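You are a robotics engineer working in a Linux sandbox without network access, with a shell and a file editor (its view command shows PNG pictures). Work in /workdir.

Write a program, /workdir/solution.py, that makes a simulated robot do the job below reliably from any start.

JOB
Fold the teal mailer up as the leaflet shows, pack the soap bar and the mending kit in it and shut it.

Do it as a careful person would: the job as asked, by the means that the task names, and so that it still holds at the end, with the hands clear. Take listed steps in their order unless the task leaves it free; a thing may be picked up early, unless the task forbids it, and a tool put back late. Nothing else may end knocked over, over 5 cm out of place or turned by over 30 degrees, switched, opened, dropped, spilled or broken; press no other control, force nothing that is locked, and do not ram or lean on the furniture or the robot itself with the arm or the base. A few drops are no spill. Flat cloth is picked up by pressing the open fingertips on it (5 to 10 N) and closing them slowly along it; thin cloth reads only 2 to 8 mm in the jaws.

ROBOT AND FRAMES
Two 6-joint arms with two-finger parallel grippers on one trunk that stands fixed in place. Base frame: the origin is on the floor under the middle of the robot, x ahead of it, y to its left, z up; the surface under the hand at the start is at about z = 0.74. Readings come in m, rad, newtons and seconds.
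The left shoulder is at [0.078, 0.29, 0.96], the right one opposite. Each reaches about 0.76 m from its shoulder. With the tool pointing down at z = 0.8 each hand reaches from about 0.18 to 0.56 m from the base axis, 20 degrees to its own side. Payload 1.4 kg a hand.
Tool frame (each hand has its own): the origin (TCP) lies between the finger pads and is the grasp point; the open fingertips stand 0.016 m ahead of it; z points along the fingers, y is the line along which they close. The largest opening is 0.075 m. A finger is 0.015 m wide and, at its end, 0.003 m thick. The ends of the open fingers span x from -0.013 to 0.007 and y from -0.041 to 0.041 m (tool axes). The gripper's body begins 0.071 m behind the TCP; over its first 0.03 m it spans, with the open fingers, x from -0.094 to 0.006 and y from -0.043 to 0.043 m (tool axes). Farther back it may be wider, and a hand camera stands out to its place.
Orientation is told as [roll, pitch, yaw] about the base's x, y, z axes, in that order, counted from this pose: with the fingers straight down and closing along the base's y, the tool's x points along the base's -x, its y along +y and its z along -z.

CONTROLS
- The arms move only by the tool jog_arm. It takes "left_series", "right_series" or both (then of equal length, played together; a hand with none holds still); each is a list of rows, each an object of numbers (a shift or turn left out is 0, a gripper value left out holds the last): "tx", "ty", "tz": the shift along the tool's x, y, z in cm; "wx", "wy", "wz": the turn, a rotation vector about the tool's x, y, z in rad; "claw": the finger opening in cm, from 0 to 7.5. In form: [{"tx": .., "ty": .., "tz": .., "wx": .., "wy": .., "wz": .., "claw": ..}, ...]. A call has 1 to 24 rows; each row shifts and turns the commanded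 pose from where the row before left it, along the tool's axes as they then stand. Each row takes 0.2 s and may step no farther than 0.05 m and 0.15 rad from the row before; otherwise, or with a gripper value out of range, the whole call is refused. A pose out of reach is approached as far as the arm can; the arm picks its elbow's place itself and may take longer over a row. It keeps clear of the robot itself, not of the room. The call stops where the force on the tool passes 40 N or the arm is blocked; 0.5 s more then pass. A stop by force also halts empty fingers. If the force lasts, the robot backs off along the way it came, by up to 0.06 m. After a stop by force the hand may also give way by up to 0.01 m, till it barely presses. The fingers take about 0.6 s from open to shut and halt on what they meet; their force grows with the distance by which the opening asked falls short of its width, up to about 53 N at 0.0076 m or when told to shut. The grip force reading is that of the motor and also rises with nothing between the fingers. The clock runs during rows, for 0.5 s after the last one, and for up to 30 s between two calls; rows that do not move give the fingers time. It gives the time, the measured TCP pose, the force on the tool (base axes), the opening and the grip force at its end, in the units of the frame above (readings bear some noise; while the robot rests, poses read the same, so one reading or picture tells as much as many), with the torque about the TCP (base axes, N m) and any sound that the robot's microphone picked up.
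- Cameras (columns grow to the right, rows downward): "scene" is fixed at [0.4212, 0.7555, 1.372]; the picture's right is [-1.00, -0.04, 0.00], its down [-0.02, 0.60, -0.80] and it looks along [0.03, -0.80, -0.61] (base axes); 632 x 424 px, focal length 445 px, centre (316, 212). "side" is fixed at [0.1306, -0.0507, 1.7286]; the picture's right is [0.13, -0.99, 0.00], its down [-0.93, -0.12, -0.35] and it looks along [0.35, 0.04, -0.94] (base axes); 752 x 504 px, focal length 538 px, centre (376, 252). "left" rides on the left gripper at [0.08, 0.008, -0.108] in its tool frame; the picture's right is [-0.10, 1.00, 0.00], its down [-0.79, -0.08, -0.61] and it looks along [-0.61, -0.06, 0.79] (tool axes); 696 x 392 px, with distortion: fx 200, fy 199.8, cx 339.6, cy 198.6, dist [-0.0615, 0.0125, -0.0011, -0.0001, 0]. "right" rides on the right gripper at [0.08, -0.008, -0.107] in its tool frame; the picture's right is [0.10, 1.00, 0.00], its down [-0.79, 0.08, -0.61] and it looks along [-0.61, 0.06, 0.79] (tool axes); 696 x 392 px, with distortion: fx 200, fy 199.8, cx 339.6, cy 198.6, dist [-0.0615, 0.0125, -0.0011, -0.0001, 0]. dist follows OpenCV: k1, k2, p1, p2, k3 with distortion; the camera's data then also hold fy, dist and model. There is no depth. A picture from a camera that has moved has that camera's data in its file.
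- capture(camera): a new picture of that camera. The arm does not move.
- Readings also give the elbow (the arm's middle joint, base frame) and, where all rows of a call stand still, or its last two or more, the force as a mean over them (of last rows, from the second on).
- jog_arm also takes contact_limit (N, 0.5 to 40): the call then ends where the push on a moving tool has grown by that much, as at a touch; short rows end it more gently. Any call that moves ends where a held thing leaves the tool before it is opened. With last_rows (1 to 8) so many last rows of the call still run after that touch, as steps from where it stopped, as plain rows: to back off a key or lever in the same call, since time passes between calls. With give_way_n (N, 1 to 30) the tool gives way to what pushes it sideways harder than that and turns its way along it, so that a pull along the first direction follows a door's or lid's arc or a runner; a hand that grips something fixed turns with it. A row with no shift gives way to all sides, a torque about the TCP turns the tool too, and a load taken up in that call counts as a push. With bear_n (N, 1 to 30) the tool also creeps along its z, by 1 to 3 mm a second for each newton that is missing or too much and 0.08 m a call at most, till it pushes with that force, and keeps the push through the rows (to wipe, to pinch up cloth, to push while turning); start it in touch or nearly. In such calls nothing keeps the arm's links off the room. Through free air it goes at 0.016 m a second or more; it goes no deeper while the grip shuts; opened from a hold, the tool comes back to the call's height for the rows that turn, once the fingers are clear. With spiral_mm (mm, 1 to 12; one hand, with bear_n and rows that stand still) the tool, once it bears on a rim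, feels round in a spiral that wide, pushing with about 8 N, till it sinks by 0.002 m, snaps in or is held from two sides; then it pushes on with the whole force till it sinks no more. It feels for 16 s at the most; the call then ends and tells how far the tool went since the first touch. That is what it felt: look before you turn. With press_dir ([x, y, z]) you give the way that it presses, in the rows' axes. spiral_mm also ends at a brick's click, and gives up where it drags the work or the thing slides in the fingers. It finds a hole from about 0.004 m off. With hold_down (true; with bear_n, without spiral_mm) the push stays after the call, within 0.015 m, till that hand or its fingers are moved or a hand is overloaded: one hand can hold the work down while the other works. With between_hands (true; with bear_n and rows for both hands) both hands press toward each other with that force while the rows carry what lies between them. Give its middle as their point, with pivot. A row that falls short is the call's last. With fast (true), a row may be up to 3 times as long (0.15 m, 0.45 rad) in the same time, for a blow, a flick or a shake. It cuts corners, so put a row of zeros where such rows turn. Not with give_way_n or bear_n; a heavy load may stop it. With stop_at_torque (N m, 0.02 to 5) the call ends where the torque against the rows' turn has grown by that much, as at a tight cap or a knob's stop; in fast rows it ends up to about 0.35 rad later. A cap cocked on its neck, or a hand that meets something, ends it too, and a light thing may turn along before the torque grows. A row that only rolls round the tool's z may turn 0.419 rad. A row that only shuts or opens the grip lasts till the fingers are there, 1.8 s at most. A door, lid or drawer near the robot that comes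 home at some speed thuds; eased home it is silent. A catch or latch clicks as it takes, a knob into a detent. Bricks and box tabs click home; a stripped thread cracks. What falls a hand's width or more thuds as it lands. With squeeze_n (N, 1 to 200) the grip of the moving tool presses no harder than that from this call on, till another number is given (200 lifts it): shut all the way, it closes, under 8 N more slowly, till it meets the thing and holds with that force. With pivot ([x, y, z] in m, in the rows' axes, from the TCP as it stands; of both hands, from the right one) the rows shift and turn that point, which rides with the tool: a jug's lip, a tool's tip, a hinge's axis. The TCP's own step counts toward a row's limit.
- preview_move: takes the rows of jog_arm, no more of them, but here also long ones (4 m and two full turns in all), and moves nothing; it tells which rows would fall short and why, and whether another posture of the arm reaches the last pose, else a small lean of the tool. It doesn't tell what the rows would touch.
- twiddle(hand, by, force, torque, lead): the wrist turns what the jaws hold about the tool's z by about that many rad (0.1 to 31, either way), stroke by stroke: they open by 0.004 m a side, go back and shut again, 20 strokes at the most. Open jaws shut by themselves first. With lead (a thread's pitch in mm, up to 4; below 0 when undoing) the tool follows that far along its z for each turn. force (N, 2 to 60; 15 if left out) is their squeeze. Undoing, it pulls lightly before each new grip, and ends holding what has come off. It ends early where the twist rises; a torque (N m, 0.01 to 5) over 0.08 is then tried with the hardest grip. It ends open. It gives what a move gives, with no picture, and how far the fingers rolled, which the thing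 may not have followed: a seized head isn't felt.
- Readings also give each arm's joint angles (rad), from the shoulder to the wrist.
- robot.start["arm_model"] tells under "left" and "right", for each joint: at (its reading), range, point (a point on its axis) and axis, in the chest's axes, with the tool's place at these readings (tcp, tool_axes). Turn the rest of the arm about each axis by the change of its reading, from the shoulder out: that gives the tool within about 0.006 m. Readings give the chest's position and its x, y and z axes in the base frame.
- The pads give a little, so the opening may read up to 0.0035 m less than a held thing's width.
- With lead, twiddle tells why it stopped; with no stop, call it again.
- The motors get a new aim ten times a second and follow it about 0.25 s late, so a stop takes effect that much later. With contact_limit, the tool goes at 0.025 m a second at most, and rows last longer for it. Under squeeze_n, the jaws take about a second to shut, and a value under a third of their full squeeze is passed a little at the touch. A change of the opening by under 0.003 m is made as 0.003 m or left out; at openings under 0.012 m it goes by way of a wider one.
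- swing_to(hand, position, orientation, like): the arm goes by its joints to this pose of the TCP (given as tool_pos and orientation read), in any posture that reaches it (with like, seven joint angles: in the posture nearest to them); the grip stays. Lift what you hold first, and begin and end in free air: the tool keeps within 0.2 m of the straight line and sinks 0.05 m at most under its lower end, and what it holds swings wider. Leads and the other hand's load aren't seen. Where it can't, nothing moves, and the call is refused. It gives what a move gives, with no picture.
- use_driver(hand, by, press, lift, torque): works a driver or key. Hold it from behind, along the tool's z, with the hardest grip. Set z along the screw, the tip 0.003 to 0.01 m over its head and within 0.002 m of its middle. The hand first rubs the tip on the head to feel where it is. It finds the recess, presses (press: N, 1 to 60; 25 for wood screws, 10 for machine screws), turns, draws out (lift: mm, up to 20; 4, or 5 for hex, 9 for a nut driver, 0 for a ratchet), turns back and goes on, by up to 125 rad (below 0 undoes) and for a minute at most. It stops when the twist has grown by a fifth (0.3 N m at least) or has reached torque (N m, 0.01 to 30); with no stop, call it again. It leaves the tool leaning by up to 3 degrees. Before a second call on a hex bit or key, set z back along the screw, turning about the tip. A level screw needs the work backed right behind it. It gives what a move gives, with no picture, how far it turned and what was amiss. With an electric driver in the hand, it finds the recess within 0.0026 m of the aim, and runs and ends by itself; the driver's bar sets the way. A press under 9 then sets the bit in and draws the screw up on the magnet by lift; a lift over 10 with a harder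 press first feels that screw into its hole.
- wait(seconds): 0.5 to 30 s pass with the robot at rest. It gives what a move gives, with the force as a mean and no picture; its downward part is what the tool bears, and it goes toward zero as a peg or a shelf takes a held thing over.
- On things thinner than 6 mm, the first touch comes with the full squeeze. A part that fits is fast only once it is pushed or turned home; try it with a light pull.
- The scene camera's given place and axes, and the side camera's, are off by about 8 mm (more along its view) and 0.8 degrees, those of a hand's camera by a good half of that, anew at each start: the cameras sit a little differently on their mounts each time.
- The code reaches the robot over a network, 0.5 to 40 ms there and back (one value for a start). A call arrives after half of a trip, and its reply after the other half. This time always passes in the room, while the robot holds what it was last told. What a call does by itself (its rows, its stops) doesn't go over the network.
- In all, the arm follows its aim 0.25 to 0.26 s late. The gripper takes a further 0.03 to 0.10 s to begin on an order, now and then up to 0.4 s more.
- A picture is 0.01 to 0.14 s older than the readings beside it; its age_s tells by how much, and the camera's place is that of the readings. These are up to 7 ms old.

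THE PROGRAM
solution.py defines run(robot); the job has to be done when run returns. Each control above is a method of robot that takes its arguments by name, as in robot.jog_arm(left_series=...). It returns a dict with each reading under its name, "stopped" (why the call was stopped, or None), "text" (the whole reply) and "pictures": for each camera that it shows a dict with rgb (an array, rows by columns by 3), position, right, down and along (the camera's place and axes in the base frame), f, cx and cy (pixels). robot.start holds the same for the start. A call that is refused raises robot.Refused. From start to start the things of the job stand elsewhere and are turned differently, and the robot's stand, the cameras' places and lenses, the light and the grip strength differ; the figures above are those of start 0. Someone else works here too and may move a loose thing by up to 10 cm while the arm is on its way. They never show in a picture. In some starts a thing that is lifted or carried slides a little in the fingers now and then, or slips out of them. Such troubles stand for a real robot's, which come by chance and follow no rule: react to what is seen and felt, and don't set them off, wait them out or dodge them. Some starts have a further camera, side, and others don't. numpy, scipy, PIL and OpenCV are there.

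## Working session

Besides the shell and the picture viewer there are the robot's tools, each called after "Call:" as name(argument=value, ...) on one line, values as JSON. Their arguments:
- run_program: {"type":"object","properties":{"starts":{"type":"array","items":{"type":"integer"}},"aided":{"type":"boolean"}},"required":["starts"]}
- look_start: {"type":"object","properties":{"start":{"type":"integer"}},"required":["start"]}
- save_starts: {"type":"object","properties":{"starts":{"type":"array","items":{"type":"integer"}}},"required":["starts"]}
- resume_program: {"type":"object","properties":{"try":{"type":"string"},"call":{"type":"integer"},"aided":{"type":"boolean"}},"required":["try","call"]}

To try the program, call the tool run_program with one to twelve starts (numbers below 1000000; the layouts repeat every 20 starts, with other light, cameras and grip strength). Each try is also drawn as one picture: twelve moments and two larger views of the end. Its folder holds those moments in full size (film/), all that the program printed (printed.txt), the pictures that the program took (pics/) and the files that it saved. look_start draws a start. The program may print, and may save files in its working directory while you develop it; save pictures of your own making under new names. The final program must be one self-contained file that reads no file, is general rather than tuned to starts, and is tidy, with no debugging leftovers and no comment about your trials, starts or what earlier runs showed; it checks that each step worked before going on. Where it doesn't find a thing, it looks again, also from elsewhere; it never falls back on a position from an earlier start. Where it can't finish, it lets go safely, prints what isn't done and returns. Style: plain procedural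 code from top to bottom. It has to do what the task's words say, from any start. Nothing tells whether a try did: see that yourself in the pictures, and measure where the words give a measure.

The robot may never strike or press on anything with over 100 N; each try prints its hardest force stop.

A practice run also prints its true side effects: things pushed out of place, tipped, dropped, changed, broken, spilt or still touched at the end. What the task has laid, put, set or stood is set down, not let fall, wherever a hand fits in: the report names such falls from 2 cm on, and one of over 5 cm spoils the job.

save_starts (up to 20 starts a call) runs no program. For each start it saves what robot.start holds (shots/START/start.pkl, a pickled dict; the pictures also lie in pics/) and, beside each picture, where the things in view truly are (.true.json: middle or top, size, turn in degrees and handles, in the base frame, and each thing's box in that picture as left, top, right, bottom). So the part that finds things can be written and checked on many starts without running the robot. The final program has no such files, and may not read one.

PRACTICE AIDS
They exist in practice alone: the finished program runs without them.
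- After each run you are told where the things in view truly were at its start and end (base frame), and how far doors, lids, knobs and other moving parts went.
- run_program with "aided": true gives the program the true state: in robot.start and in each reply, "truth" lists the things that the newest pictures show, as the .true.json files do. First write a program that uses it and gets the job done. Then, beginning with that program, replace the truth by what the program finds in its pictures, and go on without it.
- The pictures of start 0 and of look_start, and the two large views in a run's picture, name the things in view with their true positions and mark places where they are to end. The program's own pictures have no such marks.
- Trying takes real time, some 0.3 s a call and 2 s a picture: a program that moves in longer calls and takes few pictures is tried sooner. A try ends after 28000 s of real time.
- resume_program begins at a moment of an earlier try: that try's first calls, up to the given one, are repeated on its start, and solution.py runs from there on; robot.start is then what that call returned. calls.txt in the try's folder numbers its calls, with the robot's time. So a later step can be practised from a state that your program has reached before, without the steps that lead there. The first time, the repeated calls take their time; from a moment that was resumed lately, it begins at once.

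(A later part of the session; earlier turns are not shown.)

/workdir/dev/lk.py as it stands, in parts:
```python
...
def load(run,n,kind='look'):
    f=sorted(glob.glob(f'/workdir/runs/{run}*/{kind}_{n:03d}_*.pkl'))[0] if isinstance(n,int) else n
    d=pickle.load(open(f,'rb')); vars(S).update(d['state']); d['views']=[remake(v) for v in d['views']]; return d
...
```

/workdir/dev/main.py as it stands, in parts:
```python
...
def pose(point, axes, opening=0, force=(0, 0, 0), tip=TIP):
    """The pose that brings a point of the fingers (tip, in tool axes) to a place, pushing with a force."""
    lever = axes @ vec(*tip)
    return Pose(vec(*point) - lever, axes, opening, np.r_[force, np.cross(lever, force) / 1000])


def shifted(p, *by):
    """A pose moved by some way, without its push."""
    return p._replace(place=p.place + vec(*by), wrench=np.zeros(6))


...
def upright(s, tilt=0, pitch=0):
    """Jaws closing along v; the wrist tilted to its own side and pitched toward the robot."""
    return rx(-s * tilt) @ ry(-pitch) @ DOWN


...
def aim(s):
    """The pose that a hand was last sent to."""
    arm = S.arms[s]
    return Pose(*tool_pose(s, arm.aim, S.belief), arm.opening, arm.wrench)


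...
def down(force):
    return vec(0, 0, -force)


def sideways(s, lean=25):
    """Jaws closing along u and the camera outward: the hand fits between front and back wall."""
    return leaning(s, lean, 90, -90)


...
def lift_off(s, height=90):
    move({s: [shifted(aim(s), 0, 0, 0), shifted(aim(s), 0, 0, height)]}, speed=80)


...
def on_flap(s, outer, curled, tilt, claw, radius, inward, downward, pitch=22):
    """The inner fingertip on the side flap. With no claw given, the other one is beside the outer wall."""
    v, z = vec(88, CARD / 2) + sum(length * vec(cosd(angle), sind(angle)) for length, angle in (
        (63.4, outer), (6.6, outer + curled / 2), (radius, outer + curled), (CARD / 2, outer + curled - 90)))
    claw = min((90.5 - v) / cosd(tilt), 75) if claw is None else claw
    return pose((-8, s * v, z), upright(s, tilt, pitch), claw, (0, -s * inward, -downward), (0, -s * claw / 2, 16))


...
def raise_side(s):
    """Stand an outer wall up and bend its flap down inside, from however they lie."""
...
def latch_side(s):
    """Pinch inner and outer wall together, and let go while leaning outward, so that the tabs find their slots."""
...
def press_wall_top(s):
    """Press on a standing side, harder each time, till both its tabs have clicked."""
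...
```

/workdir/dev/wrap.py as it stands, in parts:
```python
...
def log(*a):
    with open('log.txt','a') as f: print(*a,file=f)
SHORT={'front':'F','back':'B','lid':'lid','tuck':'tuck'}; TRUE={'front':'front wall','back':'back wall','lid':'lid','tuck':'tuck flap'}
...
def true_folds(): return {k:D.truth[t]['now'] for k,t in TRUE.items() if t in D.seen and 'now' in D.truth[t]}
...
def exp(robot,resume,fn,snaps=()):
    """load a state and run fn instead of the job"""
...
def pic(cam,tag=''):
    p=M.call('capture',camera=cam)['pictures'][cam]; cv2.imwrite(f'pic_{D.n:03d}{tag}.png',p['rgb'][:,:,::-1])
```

```bash
cd /workdir/runs; for s in 17 3 10 12 1 5 2 15; do echo "--- $s"; awk '/== raising the back/{n++} /== (starting|sliding)/{if(n)exit} n>=1&&n<=1' 091_start$s/log.txt | grep "raise_back_wall\|bear_down:860\|==" | head -7| cut -c1-170; done
```

```text
--- 17
== raising the back wall call 64 t=85 real=165 clicks=0
#65 raise_back_wall:1001 L165,174,46 e0,-1,1 F0,0,1 |  | -2,6,2,1
#70 raise_back_wall:1005 L174,66,37 e4,11,-8 F0,-3,0 | Lw=3 Rt=22 | -6,3,34,0 t17
#75 raise_back_wall:1011 R-26,-150,109 e0,0,-1 F0,0,0 |  | -7,0,40,2 t14
#77 bear_down:860 R-23,-16,-4 e-1,0,-7 F-1,-1,-20 | F=1 B=19 lid=5 Lw=45 | -2,-2,1,-2
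#79 LOOK glance:797<raise_back_wall:1014 66/195 at 389,6,-5 d-6,-1,-3 err 4,-1,1,1 | F=-5(1) B=23(19) lid=1(5) Lw=46(45) 
--- 3
== raising the back wall call 54 t=67 real=125 clicks=0
#55 raise_back_wall:1001 L166,175,46 e1,0,1 F0,0,0 |  | -7,0,2,0
#60 raise_back_wall:1005 L171,66,39 e1,11,-6 F0,-3,-1 | Lw=3 Rt=23 | -10,-2,36,0 t17
#65 raise_back_wall:1011 R-24,-150,110 e0,0,0 F0,0,0 |  | -13,-9,40,2 t14
#67 bear_down:860 R-21,-18,-2 e1,-3,-5 F-1,-1,-20 | F=1 B=19 lid=5 Lw=44 | -8,-11,1,-2
#69 LOOK glance:797<raise_back_wall:1014 52/137 at 358,0,-5 d-6,0,-2 err -1,-10,1,0 | B=23(19) lid=0(5) Lw=40(44) 
--- 10
== raising the back wall call 81 t=102 real=215 clicks=0
#82 raise_back_wall:1001 L169,175,43 e4,0,-2 F0,0,0 |  | -2,-2,2,0
#87 raise_back_wall:1005 L171,64,37 e1,9,-8 F1,-4,0 | Rt=19 | -5,-6,34,-1 t17
#92 raise_back_wall:1011 R-25,-151,109 e0,-1,-1 F0,0,0 |  | -5,-7,39,0 t14
#94 bear_down:860 R-23,-19,-5 e-1,-4,-8 F-1,0,-19 | F=1 B=19 lid=6 Lw=44 | -3,-7,1,-3
#96 LOOK glance:797<raise_back_wall:1014 86/193 at 382,0,5 d-6,3,-2 err 3,-11,1,-1 | B=22(19) lid=2(6) Lo=-5(0) Lw=28(44) Rt=14(9) 
--- 12
== raising the back wall call 64 t=79 real=151 clicks=0
#65 raise_back_wall:1001 L164,176,46 e-1,1,1 F0,0,0 |  | -15,-9,2,-2
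#70 raise_back_wall:1005 L174,67,37 e4,12,-8 F0,-3,-1 | Lw=3 Ro=6 | -15,-10,31,-3 t17
#75 raise_back_wall:1011 R-25,-150,110 e-1,0,-1 F0,0,0 |  | -17,-11,38,-3 t14
#77 bear_down:860 R-21,-24,1 e0,-10,-3 F-1,0,-21 | F=1 B=15 lid=3 Lw=39 | -9,-18,1,-10
#79 LOOK glance:797<raise_back_wall:1014 86/206 at 400,-10,-4 d1,-7,-7 err -9,-13,1,-3 | B=18(15) lid=0(3) Lw=20(39) Rt=14(8) 
--- 1
== raising the back wall call 64 t=82 real=158 clicks=0
#65 raise_back_wall:1001 L166,176,46 e1,1,1 F1,0,0 |  | -3,7,1,2
#70 raise_back_wall:1005 L170,65,38 e0,10,-7 F1,-3,0 | Lw=3 Ro=3 Rt=27 | -6,5,35,0 t17
#75 raise_back_wall:1011 R-26,-151,110 e0,-1,0 F0,0,0 |  | -5,3,36,0 t14
#77 bear_down:860 R-21,-21,-2 e1,-6,-5 F-1,0,-20 | F=1 B=14 lid=3 Lw=38 | 2,-6,1,-7
#79 LOOK glance:797<raise_back_wall:1014 94/213 at 375,-2,-12 d-3,-9,-8 err 4,4,1,1 | F=-3(1) B=18(14) lid=-1(3) Lo=-4(0) Lw=37(38) 
--- 5
== raising the back wall call 91 t=114 real=208 clicks=0
#92 raise_back_wall:1001 L162,174,45 e-3,-1,0 F0,0,0 |  | 1,2,2,1
#97 raise_back_wall:1005 L165,60,37 e-5,5,-8 F0,-1,0 | B=-0 Lw=3 Rt=23 | -1,1,36,0 t17
#102 raise_back_wall:1011 R-25,-151,110 e0,-1,0 F0,0,0 |  | -3,-1,36,0 t14
#104 bear_down:860 R-23,-18,-2 e-1,-2,-5 F0,-1,-20 | F=1 B=16 lid=4 Lw=42 Rfe=1 | 3,-7,1,-4
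#106 LOOK glance:797<raise_back_wall:1014 90/179 at 365,-15,-6 d-6,-7,-5 err 9,0,1,1 | B=19(16) lid=0(4) Lo=-5(0) Lw=28(42) 
#108 raise_back_wall:1028 L6,48,18 e0,3,2 F-6,-2,-26 R-17,-16,0 e5,-1,-3 F1,0,-18 | B=162 lid=-47 Lbe=-76 Lw=20 Rbe=-78 | 7,-4,1,-2
--- 2
== raising the back wall call 64 t=79 real=148 clicks=0
#65 raise_back_wall:1001 L164,177,43 e-1,2,-2 F0,0,0 |  | -2,6,2,2
#70 raise_back_wall:1005 L168,63,37 e-2,8,-8 F1,-3,0 | Lw=2 Rt=25 | -3,5,36,1 t17
#75 raise_back_wall:1011 R-27,-151,110 e-2,-1,0 F1,0,-1 |  | -4,3,41,3 t15
#77 bear_down:860 R-23,-19,-3 e-1,-4,-6 F-1,-1,-20 | F=2 B=15 lid=4 Lw=41 | 4,-2,3,-3 t1
#79 LOOK glance:797<raise_back_wall:1014 100/183 at 374,-16,-3 d-1,-8,-4 err 5,6,3,1 t1 | B=16(15) lid=7(4) Lw=28(41) 
#81 raise_back_wall:1028 L8,50,18 e2,5,3 F-7,-2,-27 R-19,-15,1 e3,0,-2 F2,0,-19 | B=162 lid=-44 Lbe=-76 Lw=20 Ro=0 Rbe=-79 | 4,2,1,-2
--- 15
== raising the back wall call 59 t=72 real=151 clicks=0
#60 raise_back_wall:1001 L163,176,43 e-2,1,-2 F0,0,1 |  | 0,1,1,0
#65 raise_back_wall:1005 L169,65,38 e-1,10,-7 F0,-3,0 | Lw=3 Rt=24 | -3,-2,36,-1 t17
#70 raise_back_wall:1011 R-26,-151,110 e-1,-1,0 F0,0,1 |  | -1,-6,37,-1 t14
#72 bear_down:860 R-22,-20,0 e1,-5,-3 F0,-1,-21 | F=1 B=14 lid=3 Lo=0 Lw=36 | 5,-14,1,-10
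#74 LOOK glance:797<raise_back_wall:1014 106/221 at 369,-13,-16 d-3,-16,-9 err 5,3,1,-1 | B=17(14) lid=0(3) Lt=14(7) Lbe=-5(0) Lw=36(36) 
#76 raise_back_wall:1028 L-20,55,2 e-25,10,-13 F-4,0,-20 R-15,-12,1 e5,-5,-2 F2,0,-19 | Rt=13 | 10,-4,1,-7
```

```bash
cd /workdir; cat > solution.py <<'EOF'
import sys; sys.path.insert(0,'/workdir/dev')
from wrap import *
import main as M
def run(robot):
    def fn():
        s=1
        mv=M.move
        def move(*a,**k):
            mv(*a,**k); tf=true_folds(); log('      ',' '.join(f'{SHORT[k]}={tf[k]:.1f}' for k in ('front','back',('outer',s),('top',s),('inner',s),('front ear',s),('back ear',s)) if k in tf))
        M.move=move
        top = pose((0, s * 87, 63), sideways(s, 25), 75, tip=(-3, 0, 16))
        move({s: [pose((-8, s * 238, 85), upright(s, 55, 8)),shifted(top, -10, s * 45, 45), shifted(top, 0, 0, 14)]}); pic('scene'); pic('left')
        move({s: [top, top._replace(wrench=np.r_[down(4), 0, 0, 0])]}, speed=40, rest=1)
        move({s: aim(s)._replace(opening=58)}, rest=2); pic('scene')
        move({s: aim(s)._replace(opening=66)}, rest=1)
        lift_off(s,45)
        move({s: [pose((-8, s * 230, 85), upright(s, 55, 8)),pose((-8, s * 238, 30), upright(s, 55, 8))]}, rest=1)
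        M.raise_side(s)
        move({s: on_flap(s, 90, 157, 8, None, 50, 1.5, 3)}, speed=20, turn=0.3)
        M.latch_side(s); M.press_wall_top(s)
    exp(robot,'091_start5/look_182_*.pkl',fn)
EOF
```

```text
(no output)
```

Call:
resume_program(try="runs/091_start5", call=182, aided=true)

```text
start 5: the program ran to its end; ended at 371 s after 26 calls; force stops 0; side effects: mailer is still touched; picture: runs/092_start5/film.png
truly, at the start (base frame, m): teal mailer middle [0.294, -0.078, 0.741], turned -84.0 degrees; soap bar middle [0.379, 0.27, 0.749], turned -45.0 degrees; teal mailer inside top [0.298, -0.077, 0.743], turned -84.0 degrees; mending kit middle [0.303, -0.382, 0.749], turned -108.0 degrees; teal mailer left outer wall middle [0.282, 0.042, 0.741], turned to -0.0 degrees (shut 90.0, open 0.0); teal mailer left wall top middle [0.278, 0.077, 0.741], turned to 0.0 degrees (shut 90.0, open 0.0); teal mailer left front ear middle [0.199, 0.022, 0.741], turned to -0.0 degrees (shut 90.0, open 0.0); teal mailer left inner wall middle [0.275, 0.111, 0.741], turned to 0.0 degrees (shut 90.0, open 0.0); teal mailer left back ear middle [0.367, 0.039, 0.741], turned to 0.0 degrees (shut 90.0, open 0.0); teal mailer front wall middle [0.209, -0.086, 0.741], turned to 0.0 degrees (shut 90.0, open 0.0); teal mailer back wall middle [0.379, -0.069, 0.741], turned to -0.0 degrees (shut 90.0, open 0.0); teal mailer right wall top middle [0.309, -0.232, 0.741], turned to 0.0 degrees (shut 90.0, open 0.0); teal mailer right inner wall middle [0.313, -0.266, 0.741], turned to 0.0 degrees (shut 90.0, open 0.0); teal mailer right outer wall middle [0.306, -0.197, 0.741], turned to -0.0 degrees (shut 90.0, open 0.0); teal mailer left lid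 wing middle [0.452, 0.039, 0.741], turned to 0.0 degrees (shut 90.0, open 0.0); teal mailer right front ear middle [0.221, -0.194, 0.741], turned to -0.0 degrees (shut 90.0, open 0.0)
truly, at the end (base frame, m): teal mailer middle [0.427, 0.002, 0.741], turned -95.0 degrees; soap bar middle [0.445, 0.346, 0.749], turned 2.0 degrees; teal mailer inside top [0.431, 0.001, 0.743], turned -95.0 degrees; mending kit middle [0.303, -0.382, 0.749], turned -108.0 degrees; teal mailer left inner wall middle [0.436, 0.105, 0.809], turned to 64.6 degrees (shut 90.0, open 0.0); teal mailer right outer wall middle [0.418, -0.118, 0.742], turned to 0.5 degrees (shut 90.0, open 0.0); teal mailer back wall middle [0.485, -0.003, 0.773], turned to 82.9 degrees (shut 90.0, open 0.0); teal mailer left lid wing middle [0.513, 0.094, 0.855], turned to 20.3 degrees (shut 90.0, open 0.0); teal mailer front wall middle [0.37, 0.006, 0.773], turned to 84.4 degrees (shut 90.0, open 0.0); teal mailer left wall top middle [0.438, 0.132, 0.791], turned to 39.9 degrees (shut 90.0, open 0.0); teal mailer right back ear middle [0.491, -0.108, 0.77], turned to -38.1 degrees (shut 90.0, open 0.0); teal mailer right front ear middle [0.348, -0.096, 0.77], turned to -38.4 degrees (shut 90.0, open 0.0); teal mailer left back ear middle [0.468, 0.085, 0.774], turned to 85.1 degrees (shut 90.0, open 0.0); teal mailer left front ear middle [0.401, 0.09, 0.774], turned to 87.7 degrees (shut 90.0, open 0.0); teal mailer left outer wall middle [0.436, 0.111, 0.765], turned to 47.1 degrees (shut 90.0, open 0.0); teal mailer right wall top middle [0.415, -0.153, 0.743], turned to 12.0 degrees (shut 90.0, open 0.0)
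truly, parts that move: teal mailer left outer wall turns from 90 (shut) to 0 (open) degrees: -0 at the start, -5.7 to 90.6 on the way, 47.1 at the end; teal mailer left wall top turns from 90 (shut) to 0 (open) degrees: 0 at the start, 0 to 75.7 on the way, 39.9 at the end; teal mailer left front ear turns from 90 (shut) to 0 (open) degrees: -0 at the start, -77.7 to 168 on the way, 87.7 at the end; teal mailer left inner wall turns from 90 (shut) to 0 (open) degrees: 0 at the start, 0 to 110.7 on the way, 64.6 at the end; teal mailer left back ear turns from 90 (shut) to 0 (open) degrees: 0 at the start, -75.5 to 172 on the way, 85.1 at the end; teal mailer front wall turns from 90 (shut) to 0 (open) degrees: 0 at the start, 0 to 161.5 on the way, 84.4 at the end; teal mailer back wall turns from 90 (shut) to 0 (open) degrees: -0 at the start, -2.5 to 161.6 on the way, 82.9 at the end; teal mailer right wall top turns from 90 (shut) to 0 (open) degrees: 0 at the start, 0 to 26.8 on the way, 12 at the end
```

```bash
cd /workdir/runs; cut -c1-170 092*/log.txt
```

```text
#183  L-1,87,78 e-1,-2,2 F0,0,0 | F=80 B=80 Lt=12 Li=5 Lfe=88 Lbe=91 Lw=20 Rt=12 Rfe=-38 Rbe=-38 | 1,5,1,1
       F=80.4 B=80.3 Lo=0.1 Lt=12.3 Li=5.1 Lfe=87.7 Lbe=90.6
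#186  L-2,88,64 e-2,-2,2 F0,0,-4 |  | 1,5,1,1
       F=80.7 B=80.2 Lo=0.1 Lt=12.3 Li=5.1 Lfe=87.8 Lbe=90.7
#187  L-1,88,61 e-1,-2,0 F0,0,-3 o57.5 | F=89 | 1,5,1,1
       F=88.9 B=80.3 Lo=0.1 Lt=12.3 Li=5.1 Lfe=89.1 Lbe=90.8
#189  L0,88,63 e0,-2,1 F0,0,-3 o66.2 | F=85 Lbe=93 | 1,5,1,1
       F=85.4 B=80.2 Lo=0.1 Lt=12.3 Li=5.1 Lfe=89.5 Lbe=93.0
#190 lift_off:864 L-1,89,109 e-1,-1,2 F0,0,0 o66.4 | lid=-19 Lbe=91 | 1,5,1,1
       F=84.6 B=80.3 Lo=0.1 Lfe=87.7 Lbe=90.6
#191  L-7,237,30 e1,-1,0 F0,1,0 |  | 1,5,1,1
       F=84.6 B=80.3 Lo=0.1 Lt=12.3 Li=5.1 Lbe=90.6
#192 raise_side:1142 L-9,206,10 e-1,-2,0 F-1,1,0 |  | 1,5,1,1
       F=84.6 B=80.3 Lo=0.1 Lt=13.0 Li=5.4 Lfe=87.7
#193 raise_side:1143 L-10,72,86 e-2,-3,4 F0,-1,0 o65.6 | Lo=91 Lt=27 Li=12 Lfe=93 | 1,5,1,1
       F=84.6 B=80.3 Lo=90.6 Lt=27.3 Li=12.1 Lfe=92.8 Lbe=91.4
#194 raise_side:1144 L-8,68,23 e0,-1,1 F0,-3,-4 o45.4 | Lt=76 Li=64 Lfe=90 Lbe=95 | 1,5,1,1
       F=84.4 B=80.9 Lo=90.4 Lt=75.7 Li=63.6 Lfe=90.1 Lbe=94.8
#195  L-8,75,17 e0,-1,-2 F0,-1,-2 o28.9 | Li=84 Lbe=91 | 1,5,1,1
       F=84.4 B=81.0 Lo=89.6 Lt=74.6 Li=84.5 Lfe=89.5 Lbe=91.4
#196 ! latch_side:1158 stopped in row 5 (left hand): the held thing left the tool; the commanded pose is now the measured one
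#197 latch_side:1158 L-6,84,14 e-4,1,1 F1,0,-1 o14.3 | Lt=71 Li=104 | 1,5,1,1
       F=84.4 B=81.2 Lo=89.5 Lt=70.9 Li=103.7 Lfe=89.4 Lbe=89.5
#198 latch_side:1159 L-7,85,15 e-1,1,-1 F0,0,1 o8.4 | Li=111 | 1,5,1,1
       F=84.4 B=81.5 Lo=90.0 Lt=69.4 Li=110.7 Lfe=89.5 Lbe=89.5
#199 latch_side:1160 L-7,92,13 e-1,7,-3 F-1,8,-3 o8.4 |  | 1,5,1,2
       F=84.4 B=81.7 Lo=89.9 Lt=69.6 Li=110.5 Lfe=89.5 Lbe=89.5
#200 latch_side:1161 L-8,97,11 e-2,8,-6 F-1,7,-5 o18.9 |  | 1,6,1,2
       F=84.4 B=81.8 Lo=89.9 Lt=69.5 Li=110.5 Lfe=89.5 Lbe=89.5
#201 latch_side:1162 L-7,94,10 e-1,5,-6 F-1,3,0 o18.6 |  | 1,6,1,2
       F=84.4 B=81.9 Lo=89.9 Lt=69.5 Li=110.5 Lfe=89.5 Lbe=89.5
#202 latch_side:1163 L-1,75,15 e1,0,1 F0,0,-1 o29.7 | Lt=61 Li=99 Lbe=89 | 1,6,1,1
       F=84.4 B=81.9 Lo=88.7 Lt=60.9 Li=98.8 Lfe=89.3 Lbe=89.2
#203 latch_side:1164 L-1,77,106 e1,2,2 F0,0,-1 o29.7 | Lo=51 Lt=40 Li=65 Lfe=88 | 1,6,1,1
       F=84.4 B=81.7 Lo=51.0 Lt=39.9 Li=64.6 Lfe=87.7 Lbe=89.1
#204 press_wall_top:1170 L-1,87,77 e-1,1,0 F0,0,0 o49.7 |  | 1,6,1,1
       F=84.4 B=81.7 Lo=51.1 Lt=40.4 Li=65.5 Lfe=87.7 Lbe=89.1
#205 press_wall_top:1172 L1,87,68 e1,0,2 F0,0,-7 o49.7 | Lt=45 Li=73 | 1,6,1,1
       F=84.4 B=81.8 Lo=49.6 Lt=45.1 Li=73.2 Lfe=87.7 Lbe=89.1
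#206 press_wall_top:1172 L1,88,67 e1,2,1 F0,-1,-12 o49.7 |  | 1,6,1,1
       F=84.4 B=82.1 Lo=49.1 Lt=45.4 Li=73.2 Lfe=87.7 Lbe=88.5
#207 press_wall_top:1172 L0,90,66 e0,3,0 F0,-1,-16 o49.7 | B=83 Lo=48 Lbe=86 | 1,6,1,1
       F=84.4 B=82.6 Lo=47.6 Lt=45.8 Li=73.2 Lfe=87.7 Lbe=85.8
#208 lift_off:864 L2,88,111 e2,1,1 F0,0,0 o49.7 | Lt=40 Li=65 | 1,6,1,1
       F=84.4 B=82.9 Lo=47.1 Lt=39.9 Li=64.6 Lfe=87.7 Lbe=85.1
== end call 208 t=371 real=121 clicks=0
```

```bash
cd /workdir/dev; cat lk.py | head -30; python lk.py 091_start17 79; cd ../runs; awk '/== raising the back/{n++} /== (starting|sliding)/{if(n)exit} n>=1' 091_start15/log.txt | grep -v "lift_off\|survey:[0-9]* L\|back_off" | sed -n 8,40p | cut -c1-190
```

```text
"""reload saved looks"""
import sys, glob, pickle, numpy as np, cv2, main as M, draw
from main import *
np.set_printoptions(suppress=True,precision=1,linewidth=220)
def remake(v):
    S.reply=S.reply
    rj=M.read_joints; M.read_joints=lambda s:v.joints
    w=make_view(dict(rgb=v.rgb,f=v.f,cx=v.centre[0],cy=v.centre[1],position=v.given[0]/1000,right=v.given[1][:,0],down=v.given[1][:,1],along=v.given[1][:,2]),v.side)
    M.read_joints=rj; return w
def load(run,n,kind='look'):
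    f=sorted(glob.glob(f'/workdir/runs/{run}*/{kind}_{n:03d}_*.pkl'))[0] if isinstance(n,int) else n
    d=pickle.load(open(f,'rb')); vars(S).update(d['state']); d['views']=[remake(v) for v in d['views']]; return d
def true_folds(d):
    f=d['folds'].copy()
    for k,v in d['tf'].items(): f[INDEX[k]]=v
    return f
if __name__=='__main__':
    ims=[]
    for a in sys.argv[2:]:
        d=load(sys.argv[1],int(a.rstrip('t'))); f=fit_views(d['views'],d['start'],d['slack'],d['loose'])
        for v,cam in zip(d['views'],fitted_cameras(f)): ims.append((a,draw.overlay(v,cam,true_folds(d) if a.endswith('t') else f.folds,z=3)))
    draw.sheet(ims,cols=2,w=760,h=480)
#66 tip_blank:982 R-5,-196,39 e-2,0,0 F0,1,-1 o1.9 | B=4 Lo=-4 Lw=7 Ro=6 Rt=28 Ri=14 Rfe=6 | -1,-3,33,0 t13
#67 release_flap:987 R-5,-196,39 e-2,0,0 F0,1,-1 o16.0 | B=2 Lo=-2 Lw=3 Ro=2 Rt=15 Ri=6 Rfe=2 | 0,-5,36,-2 t15
#68 release_flap:988 R3,-196,32 e3,0,2 F0,1,-1 o50.2 |  | -1,-5,37,-1 t14
#69 release_flap:989 R-9,-240,96 e1,0,1 F0,0,0 o50.2 |  | -1,-5,37,-1 t14
#70 raise_back_wall:1011 R-26,-151,110 e-1,-1,0 F0,0,1 |  | -1,-6,37,-1 t14
#71 bear_down:859 R-20,-15,22 e2,0,8 F1,1,-2 | F=8 B=7 Lw=10 | 2,-6,25,-3 t15
#72 bear_down:860 R-22,-20,0 e1,-5,-3 F0,-1,-21 | F=1 B=14 lid=3 Lo=0 Lw=36 | 5,-14,1,-10
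#74 LOOK glance:797<raise_back_wall:1014 106/221 at 369,-13,-16 d-3,-16,-9 err 5,3,1,-1 | B=17(14) lid=0(3) Lt=14(7) Lbe=-5(0) Lw=36(36) 
#76 raise_back_wall:1028 L-20,55,2 e-25,10,-13 F-4,0,-20 R-15,-12,1 e5,-5,-2 F2,0,-19 | Rt=13 | 10,-4,1,-7
#78 raise_back_wall:1028 L81,46,43 e-1,1,0 F0,0,0 R-17,-11,1 e4,-4,-2 F-1,0,-20 | lid=-1 | 10,-4,1,-7
#79 raise_back_wall:1030 L19,220,118 e-1,0,-2 F0,0,0 |  | 10,-4,1,-7
#81 raise_back_wall:1033 R-37,-149,121 e-1,2,1 F1,0,-3 |  | 10,-4,2,-7
#84 LOOK survey:783<attempt:1519 571/659 at 375,-21,-23 d6,-8,-7 err 1,1,2,0 | B=19(15) lid=-8 Lt=14(7) Li=5(10) Lbe=-5 Lw=33 Rbe=-5(0) 3.2s
```

View /workdir/v/t.png

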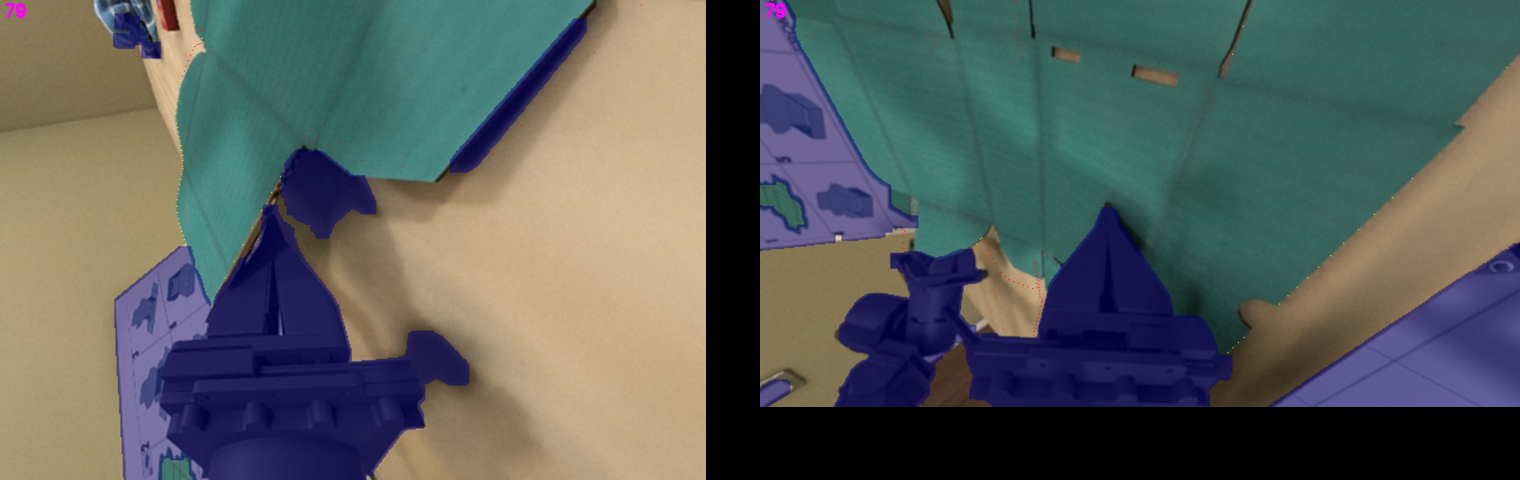

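```bash
cd /workdir/runs; for s in 1 2 3 10; do echo "-- $s"; grep -B3 -A0 "force on the tool" 091_start$s/log.txt | head -4 | cut -c1-170; done; echo; awk '/== making room by the soap/{n++} /== (curl|sliding)/{if(n)exit} n>=1' 091_start5/log.txt | grep -v "lift_off\|survey:[0-9]* L\|back_off" | cut -c1-150 | head -24; for s in 1 2 3 5 10 12 15; do grep "LOOK survey" 091_start$s/log.txt | grep "Lfe=.*Lbe" | head -2 | cut -c1-170|tail -1; done
```

```text
-- 1
#254 latch_side:1161 L-12,97,6 e-7,8,-10 F-1,8,-3 o17.7 |  | -3,9,1,2
#255 latch_side:1162 L-12,94,7 e-6,5,-9 F-1,3,1 o17.0 |  | -3,10,1,2
#256 latch_side:1163 L-5,75,14 e-3,0,0 F1,0,-1 o30.1 | Lt=55 Li=104 | -3,9,1,2
#257 ! latch_side:1164 stopped in row 3 (right hand): the force on the tool passed its limit at 40 N (the readings are from after the stop); the commande
-- 2
#161 latch_side:1158 L-4,85,13 e-3,2,-1 F0,0,0 o14.0 | Lt=69 Li=106 Lfe=90 Lbe=90 | -3,10,1,1
#162 latch_side:1159 L-5,86,13 e0,1,-3 F-1,0,2 o8.4 | Li=111 | -4,10,1,1
#163 latch_side:1160 L-6,92,12 e0,8,-4 F-1,8,-3 o8.4 |  | -4,10,1,1
#164 ! latch_side:1161 stopped in row 2 (right hand): the force on the tool passed its limit at 40 N (the readings are from after the stop); the commande
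-- 3
#349 latch_side:1161 L-15,97,5 e-9,8,-11 F-1,8,-3 o19.6 |  | -7,2,1,0
#350 latch_side:1162 L-13,94,6 e-7,5,-10 F-1,3,1 o19.2 |  | -7,2,1,0
#351 latch_side:1163 L-4,75,14 e-2,0,0 F0,0,0 o30.1 | Lt=53 Li=106 | -7,2,1,0
#352 ! latch_side:1164 stopped in row 3 (right hand): the force on the tool passed its limit at 40 N (the readings are from after the stop); the commande
-- 10
#339 latch_side:1161 L-14,98,6 e-8,9,-10 F-1,8,-3 o19.7 |  | -1,0,1,-1
#340 latch_side:1162 L-12,95,7 e-6,6,-9 F-1,3,1 o19.2 |  | -1,0,1,-1
#341 latch_side:1163 L-4,76,13 e-2,1,-1 F0,0,0 o30.2 | Lt=55 Li=104 | -1,0,1,-1
#342 ! latch_side:1164 stopped in row 3 (right hand): the force on the tool passed its limit at 40 N (the readings are from after the stop); the commande

== making room by the soap bar call 21 t=22 real=49 clicks=0
#22 pick_up:1258 L120,339,110 e-1,0,0 F0,0,0 |  | 0,2,1,1
#23 ITEM soap bar 0.022 385,272,133 err 6,2,-2
#24 pick_up:1258 L119,343,60 e-3,1,0 F0,0,0 |  | 0,2,1,1
#25 ITEM soap bar 0.027 386,274,132 err 7,4,-3
#26 pick_up:1268 L121,345,4 e-2,0,-1 F0,0,0 |  | 0,2,1,1
#27 pick_up:1270 L122,345,3 e0,0,-2 F0,0,1 |  | 0,2,1,1
#28 carry:1247 L125,344,20 e2,0,0 F0,0,-1 |  | 0,2,1,1
PRINT Trouble with making room by the soap bar: the soap bar is not in the fingers.
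#38 LOOK survey:783<recover:1476 584/642 at 294,-79,5 d0,1,0 err 0,1,1,1 |  
#38 REVIEW 583/640 |  4.4s
== making room by the soap bar call 38 t=42 real=82 clicks=0
#39 pick_up:1258 L195,376,110 e-2,-1,0 F0,0,0 |  | 0,1,1,1
#40 ITEM soap bar 0.022 456,314,131 err 7,0,-2
#41 pick_up:1258 L194,377,59 e-3,0,-1 F0,0,0 |  | 0,1,1,1
#42 ITEM soap bar 0.023 457,314,-50 err 8,0,-3
#43 pick_up:1268 L195,377,5 e-2,0,0 F0,0,0 |  | 0,1,1,1
#44 pick_up:1270 L196,378,4 e-1,0,-1 F0,0,0 o49.7 |  | 0,1,1,1
#45 carry:1247 L195,377,17 e-2,0,-3 F0,0,1 o49.7 |  | 0,1,1,1
#46 carry:1247 L195,409,16 e-6,1,-4 F0,0,1 o49.7 |  | 0,1,1,1
#47 put_down:1276 L195,410,4 e-5,1,-1 F0,0,-2 o49.7 |  | 0,1,1,1
#48 put_down:1277 L196,409,4 e-4,1,-1 F0,0,0 o57.8 |  | 0,1,1,1
#49 put_down:1279 L203,409,37 e2,1,2 F1,0,-1 o57.8 |  | 0,1,1,1
#50 park:1291 L200,409,110 e-1,1,0 F0,0,0 |  | 0,1,1,1
#214 LOOK survey:783<attempt:1519 613/696 at 438,0,-6 d0,-1,-1 err -2,9,2,2 | F=80 B=79 Lt=13(7) Li=4(9) Lfe=89(87) Lbe=93(91) 2.4s
#266 LOOK survey:783<attempt:1519 515/613 at 430,6,-4 d0,1,0 err -4,9,1,2 | F=83 B=83 Lo=43(45) Lt=60(38) Li=50(70) Lfe=87(80) Lbe=85(80) 
#252 LOOK survey:783<attempt:1519 553/612 at 434,-1,-4 d0,-2,-1 err -7,2,2,0 | F=80 B=79 Lfe=86(86) Lbe=93(91) 
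#288 LOOK survey:783<attempt:1519 474/594 at 427,-2,-6 d1,0,0 err 1,4,1,1 | F=83 B=82 Lo=46(45) Lt=60(38) Li=48(70) Lfe=85(79) Lbe=88(81) 
#269 LOOK survey:783<attempt:1519 600/678 at 434,-2,-3 d0,-1,-1 err -2,-2,1,-1 | F=80 B=80 Lfe=88(87) Lbe=93(91) Rt=14(9) Ri=3(8) 2.0s
#194 LOOK survey:783<attempt:1519 597/656 at 440,1,-3 d1,-1,-1 err -13,-9,1,-2 | F=80 B=80 Lfe=88(87) Lbe=92(91) Rt=14(8) Ri=6(11) 
#284 LOOK survey:783<attempt:1519 459/585 at 433,4,-4 d0,1,0 err 0,1,1,0 | F=82 B=81 Lo=47(46) Lt=60(34) Li=46(72) Lfe=88(83) Lbe=89(85) 
```

```bash
cd /workdir/runs; ls 091_start2 | grep -v "look_\|state_\|item_" ; sed -n 150,166p 091_start2/calls.txt | cut -c1-220; python - <<'EOF'
import pickle,glob,sys
sys.path.insert(0,'/workdir/dev')
for s in (1,2,3,10,5,12,15):
    o=[]
    for f in sorted(glob.glob(f'/workdir/runs/091_start{s}/look_*.pkl')):
        d=pickle.load(open(f,'rb'))
        if 'lock_side' in d['where'] or 'turn_ears' in d['where']: o.append((f.split('_')[-2],d['state']['reply']['right_wrist_force']))
    print(s,o)
EOF
```

```text
calls.txt
film
film.png
log.txt
pics
printed.txt
solution.py
150 273.2 s capture
151 279.0 s jog_arm
152 281.0 s jog_arm
153 283.4 s jog_arm
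154 286.0 s jog_arm
155 286.0 s capture
156 287.9 s jog_arm
157 292.6 s jog_arm
158 296.1 s jog_arm
159 297.3 s jog_arm
160 299.2 s jog_arm
161 300.8 s jog_arm
162 302.1 s jog_arm
163 303.6 s jog_arm
164 304.5 s jog_arm
165 305.2 s jog_arm
166 306.4 s jog_arm
1 [('201', [-0.7, -0.7, 24.0]), ('219', [-1.3, -0.2, 24.3]), ('246', [-1.5, -1.5, 23.8]), ('282', [-1.1, -1.5, 24.7]), ('309', [-1.2, -1.8, 23.0]), ('336', [0.7, 0.9, 22.1])]
2 [('137', [-0.6, -0.9, 23.3]), ('155', [-0.8, -1.1, 23.4]), ('190', [-1.5, -0.2, 24.4]), ('217', [-0.5, 0.1, 24.7]), ('244', [0.6, -0.7, 24.7]), ('271', [-0.3, 1.0, 24.2])]
3 [('239', [-1.0, -2.0, 23.3]), ('257', [-1.1, -1.0, 25.1]), ('287', [-1.2, -1.7, 24.2]), ('314', [-0.6, -0.9, 24.4]), ('341', [-1.3, -2.4, 24.4]), ('377', [-1.3, -1.9, 24.7]), ('391', [-1.2, -2.0, 23.7])]
10 [('256', [-0.9, -1.4, 23.9]), ('274', [-2.3, -1.1, 24.7]), ('304', [-0.6, -1.0, 24.9]), ('331', [0.5, -0.4, 22.7]), ('367', [-1.8, -1.9, 24.8]), ('394', [-1.6, -0.7, 24.0])]
5 [('164', [-1.2, -0.7, 23.7]), ('182', [-0.4, -0.8, 22.4]), ('212', [-1.9, -0.8, 23.8]), ('239', [1.2, -0.4, 24.0]), ('266', [-1.6, -1.4, 23.3]), ('293', [-1.5, -1.6, 24.7])]
12 [('181', [-3.4, -3.2, 26.0]), ('199', [-3.1, -2.7, 26.8]), ('226', [-2.2, -2.8, 26.8]), ('253', [-1.9, -1.8, 27.5]), ('280', [-3.9, -2.2, 25.9]), ('307', [-2.3, -2.9, 25.4])]
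15 [('187', [-1.6, -2.1, 24.9]), ('205', [-1.9, -1.6, 25.1]), ('235', [-1.8, -1.7, 24.7]), ('262', [-1.6, -2.0, 24.8]), ('289', [-1.7, -2.3, 25.0]), ('316', [-2.2, -1.6, 25.2])]
```

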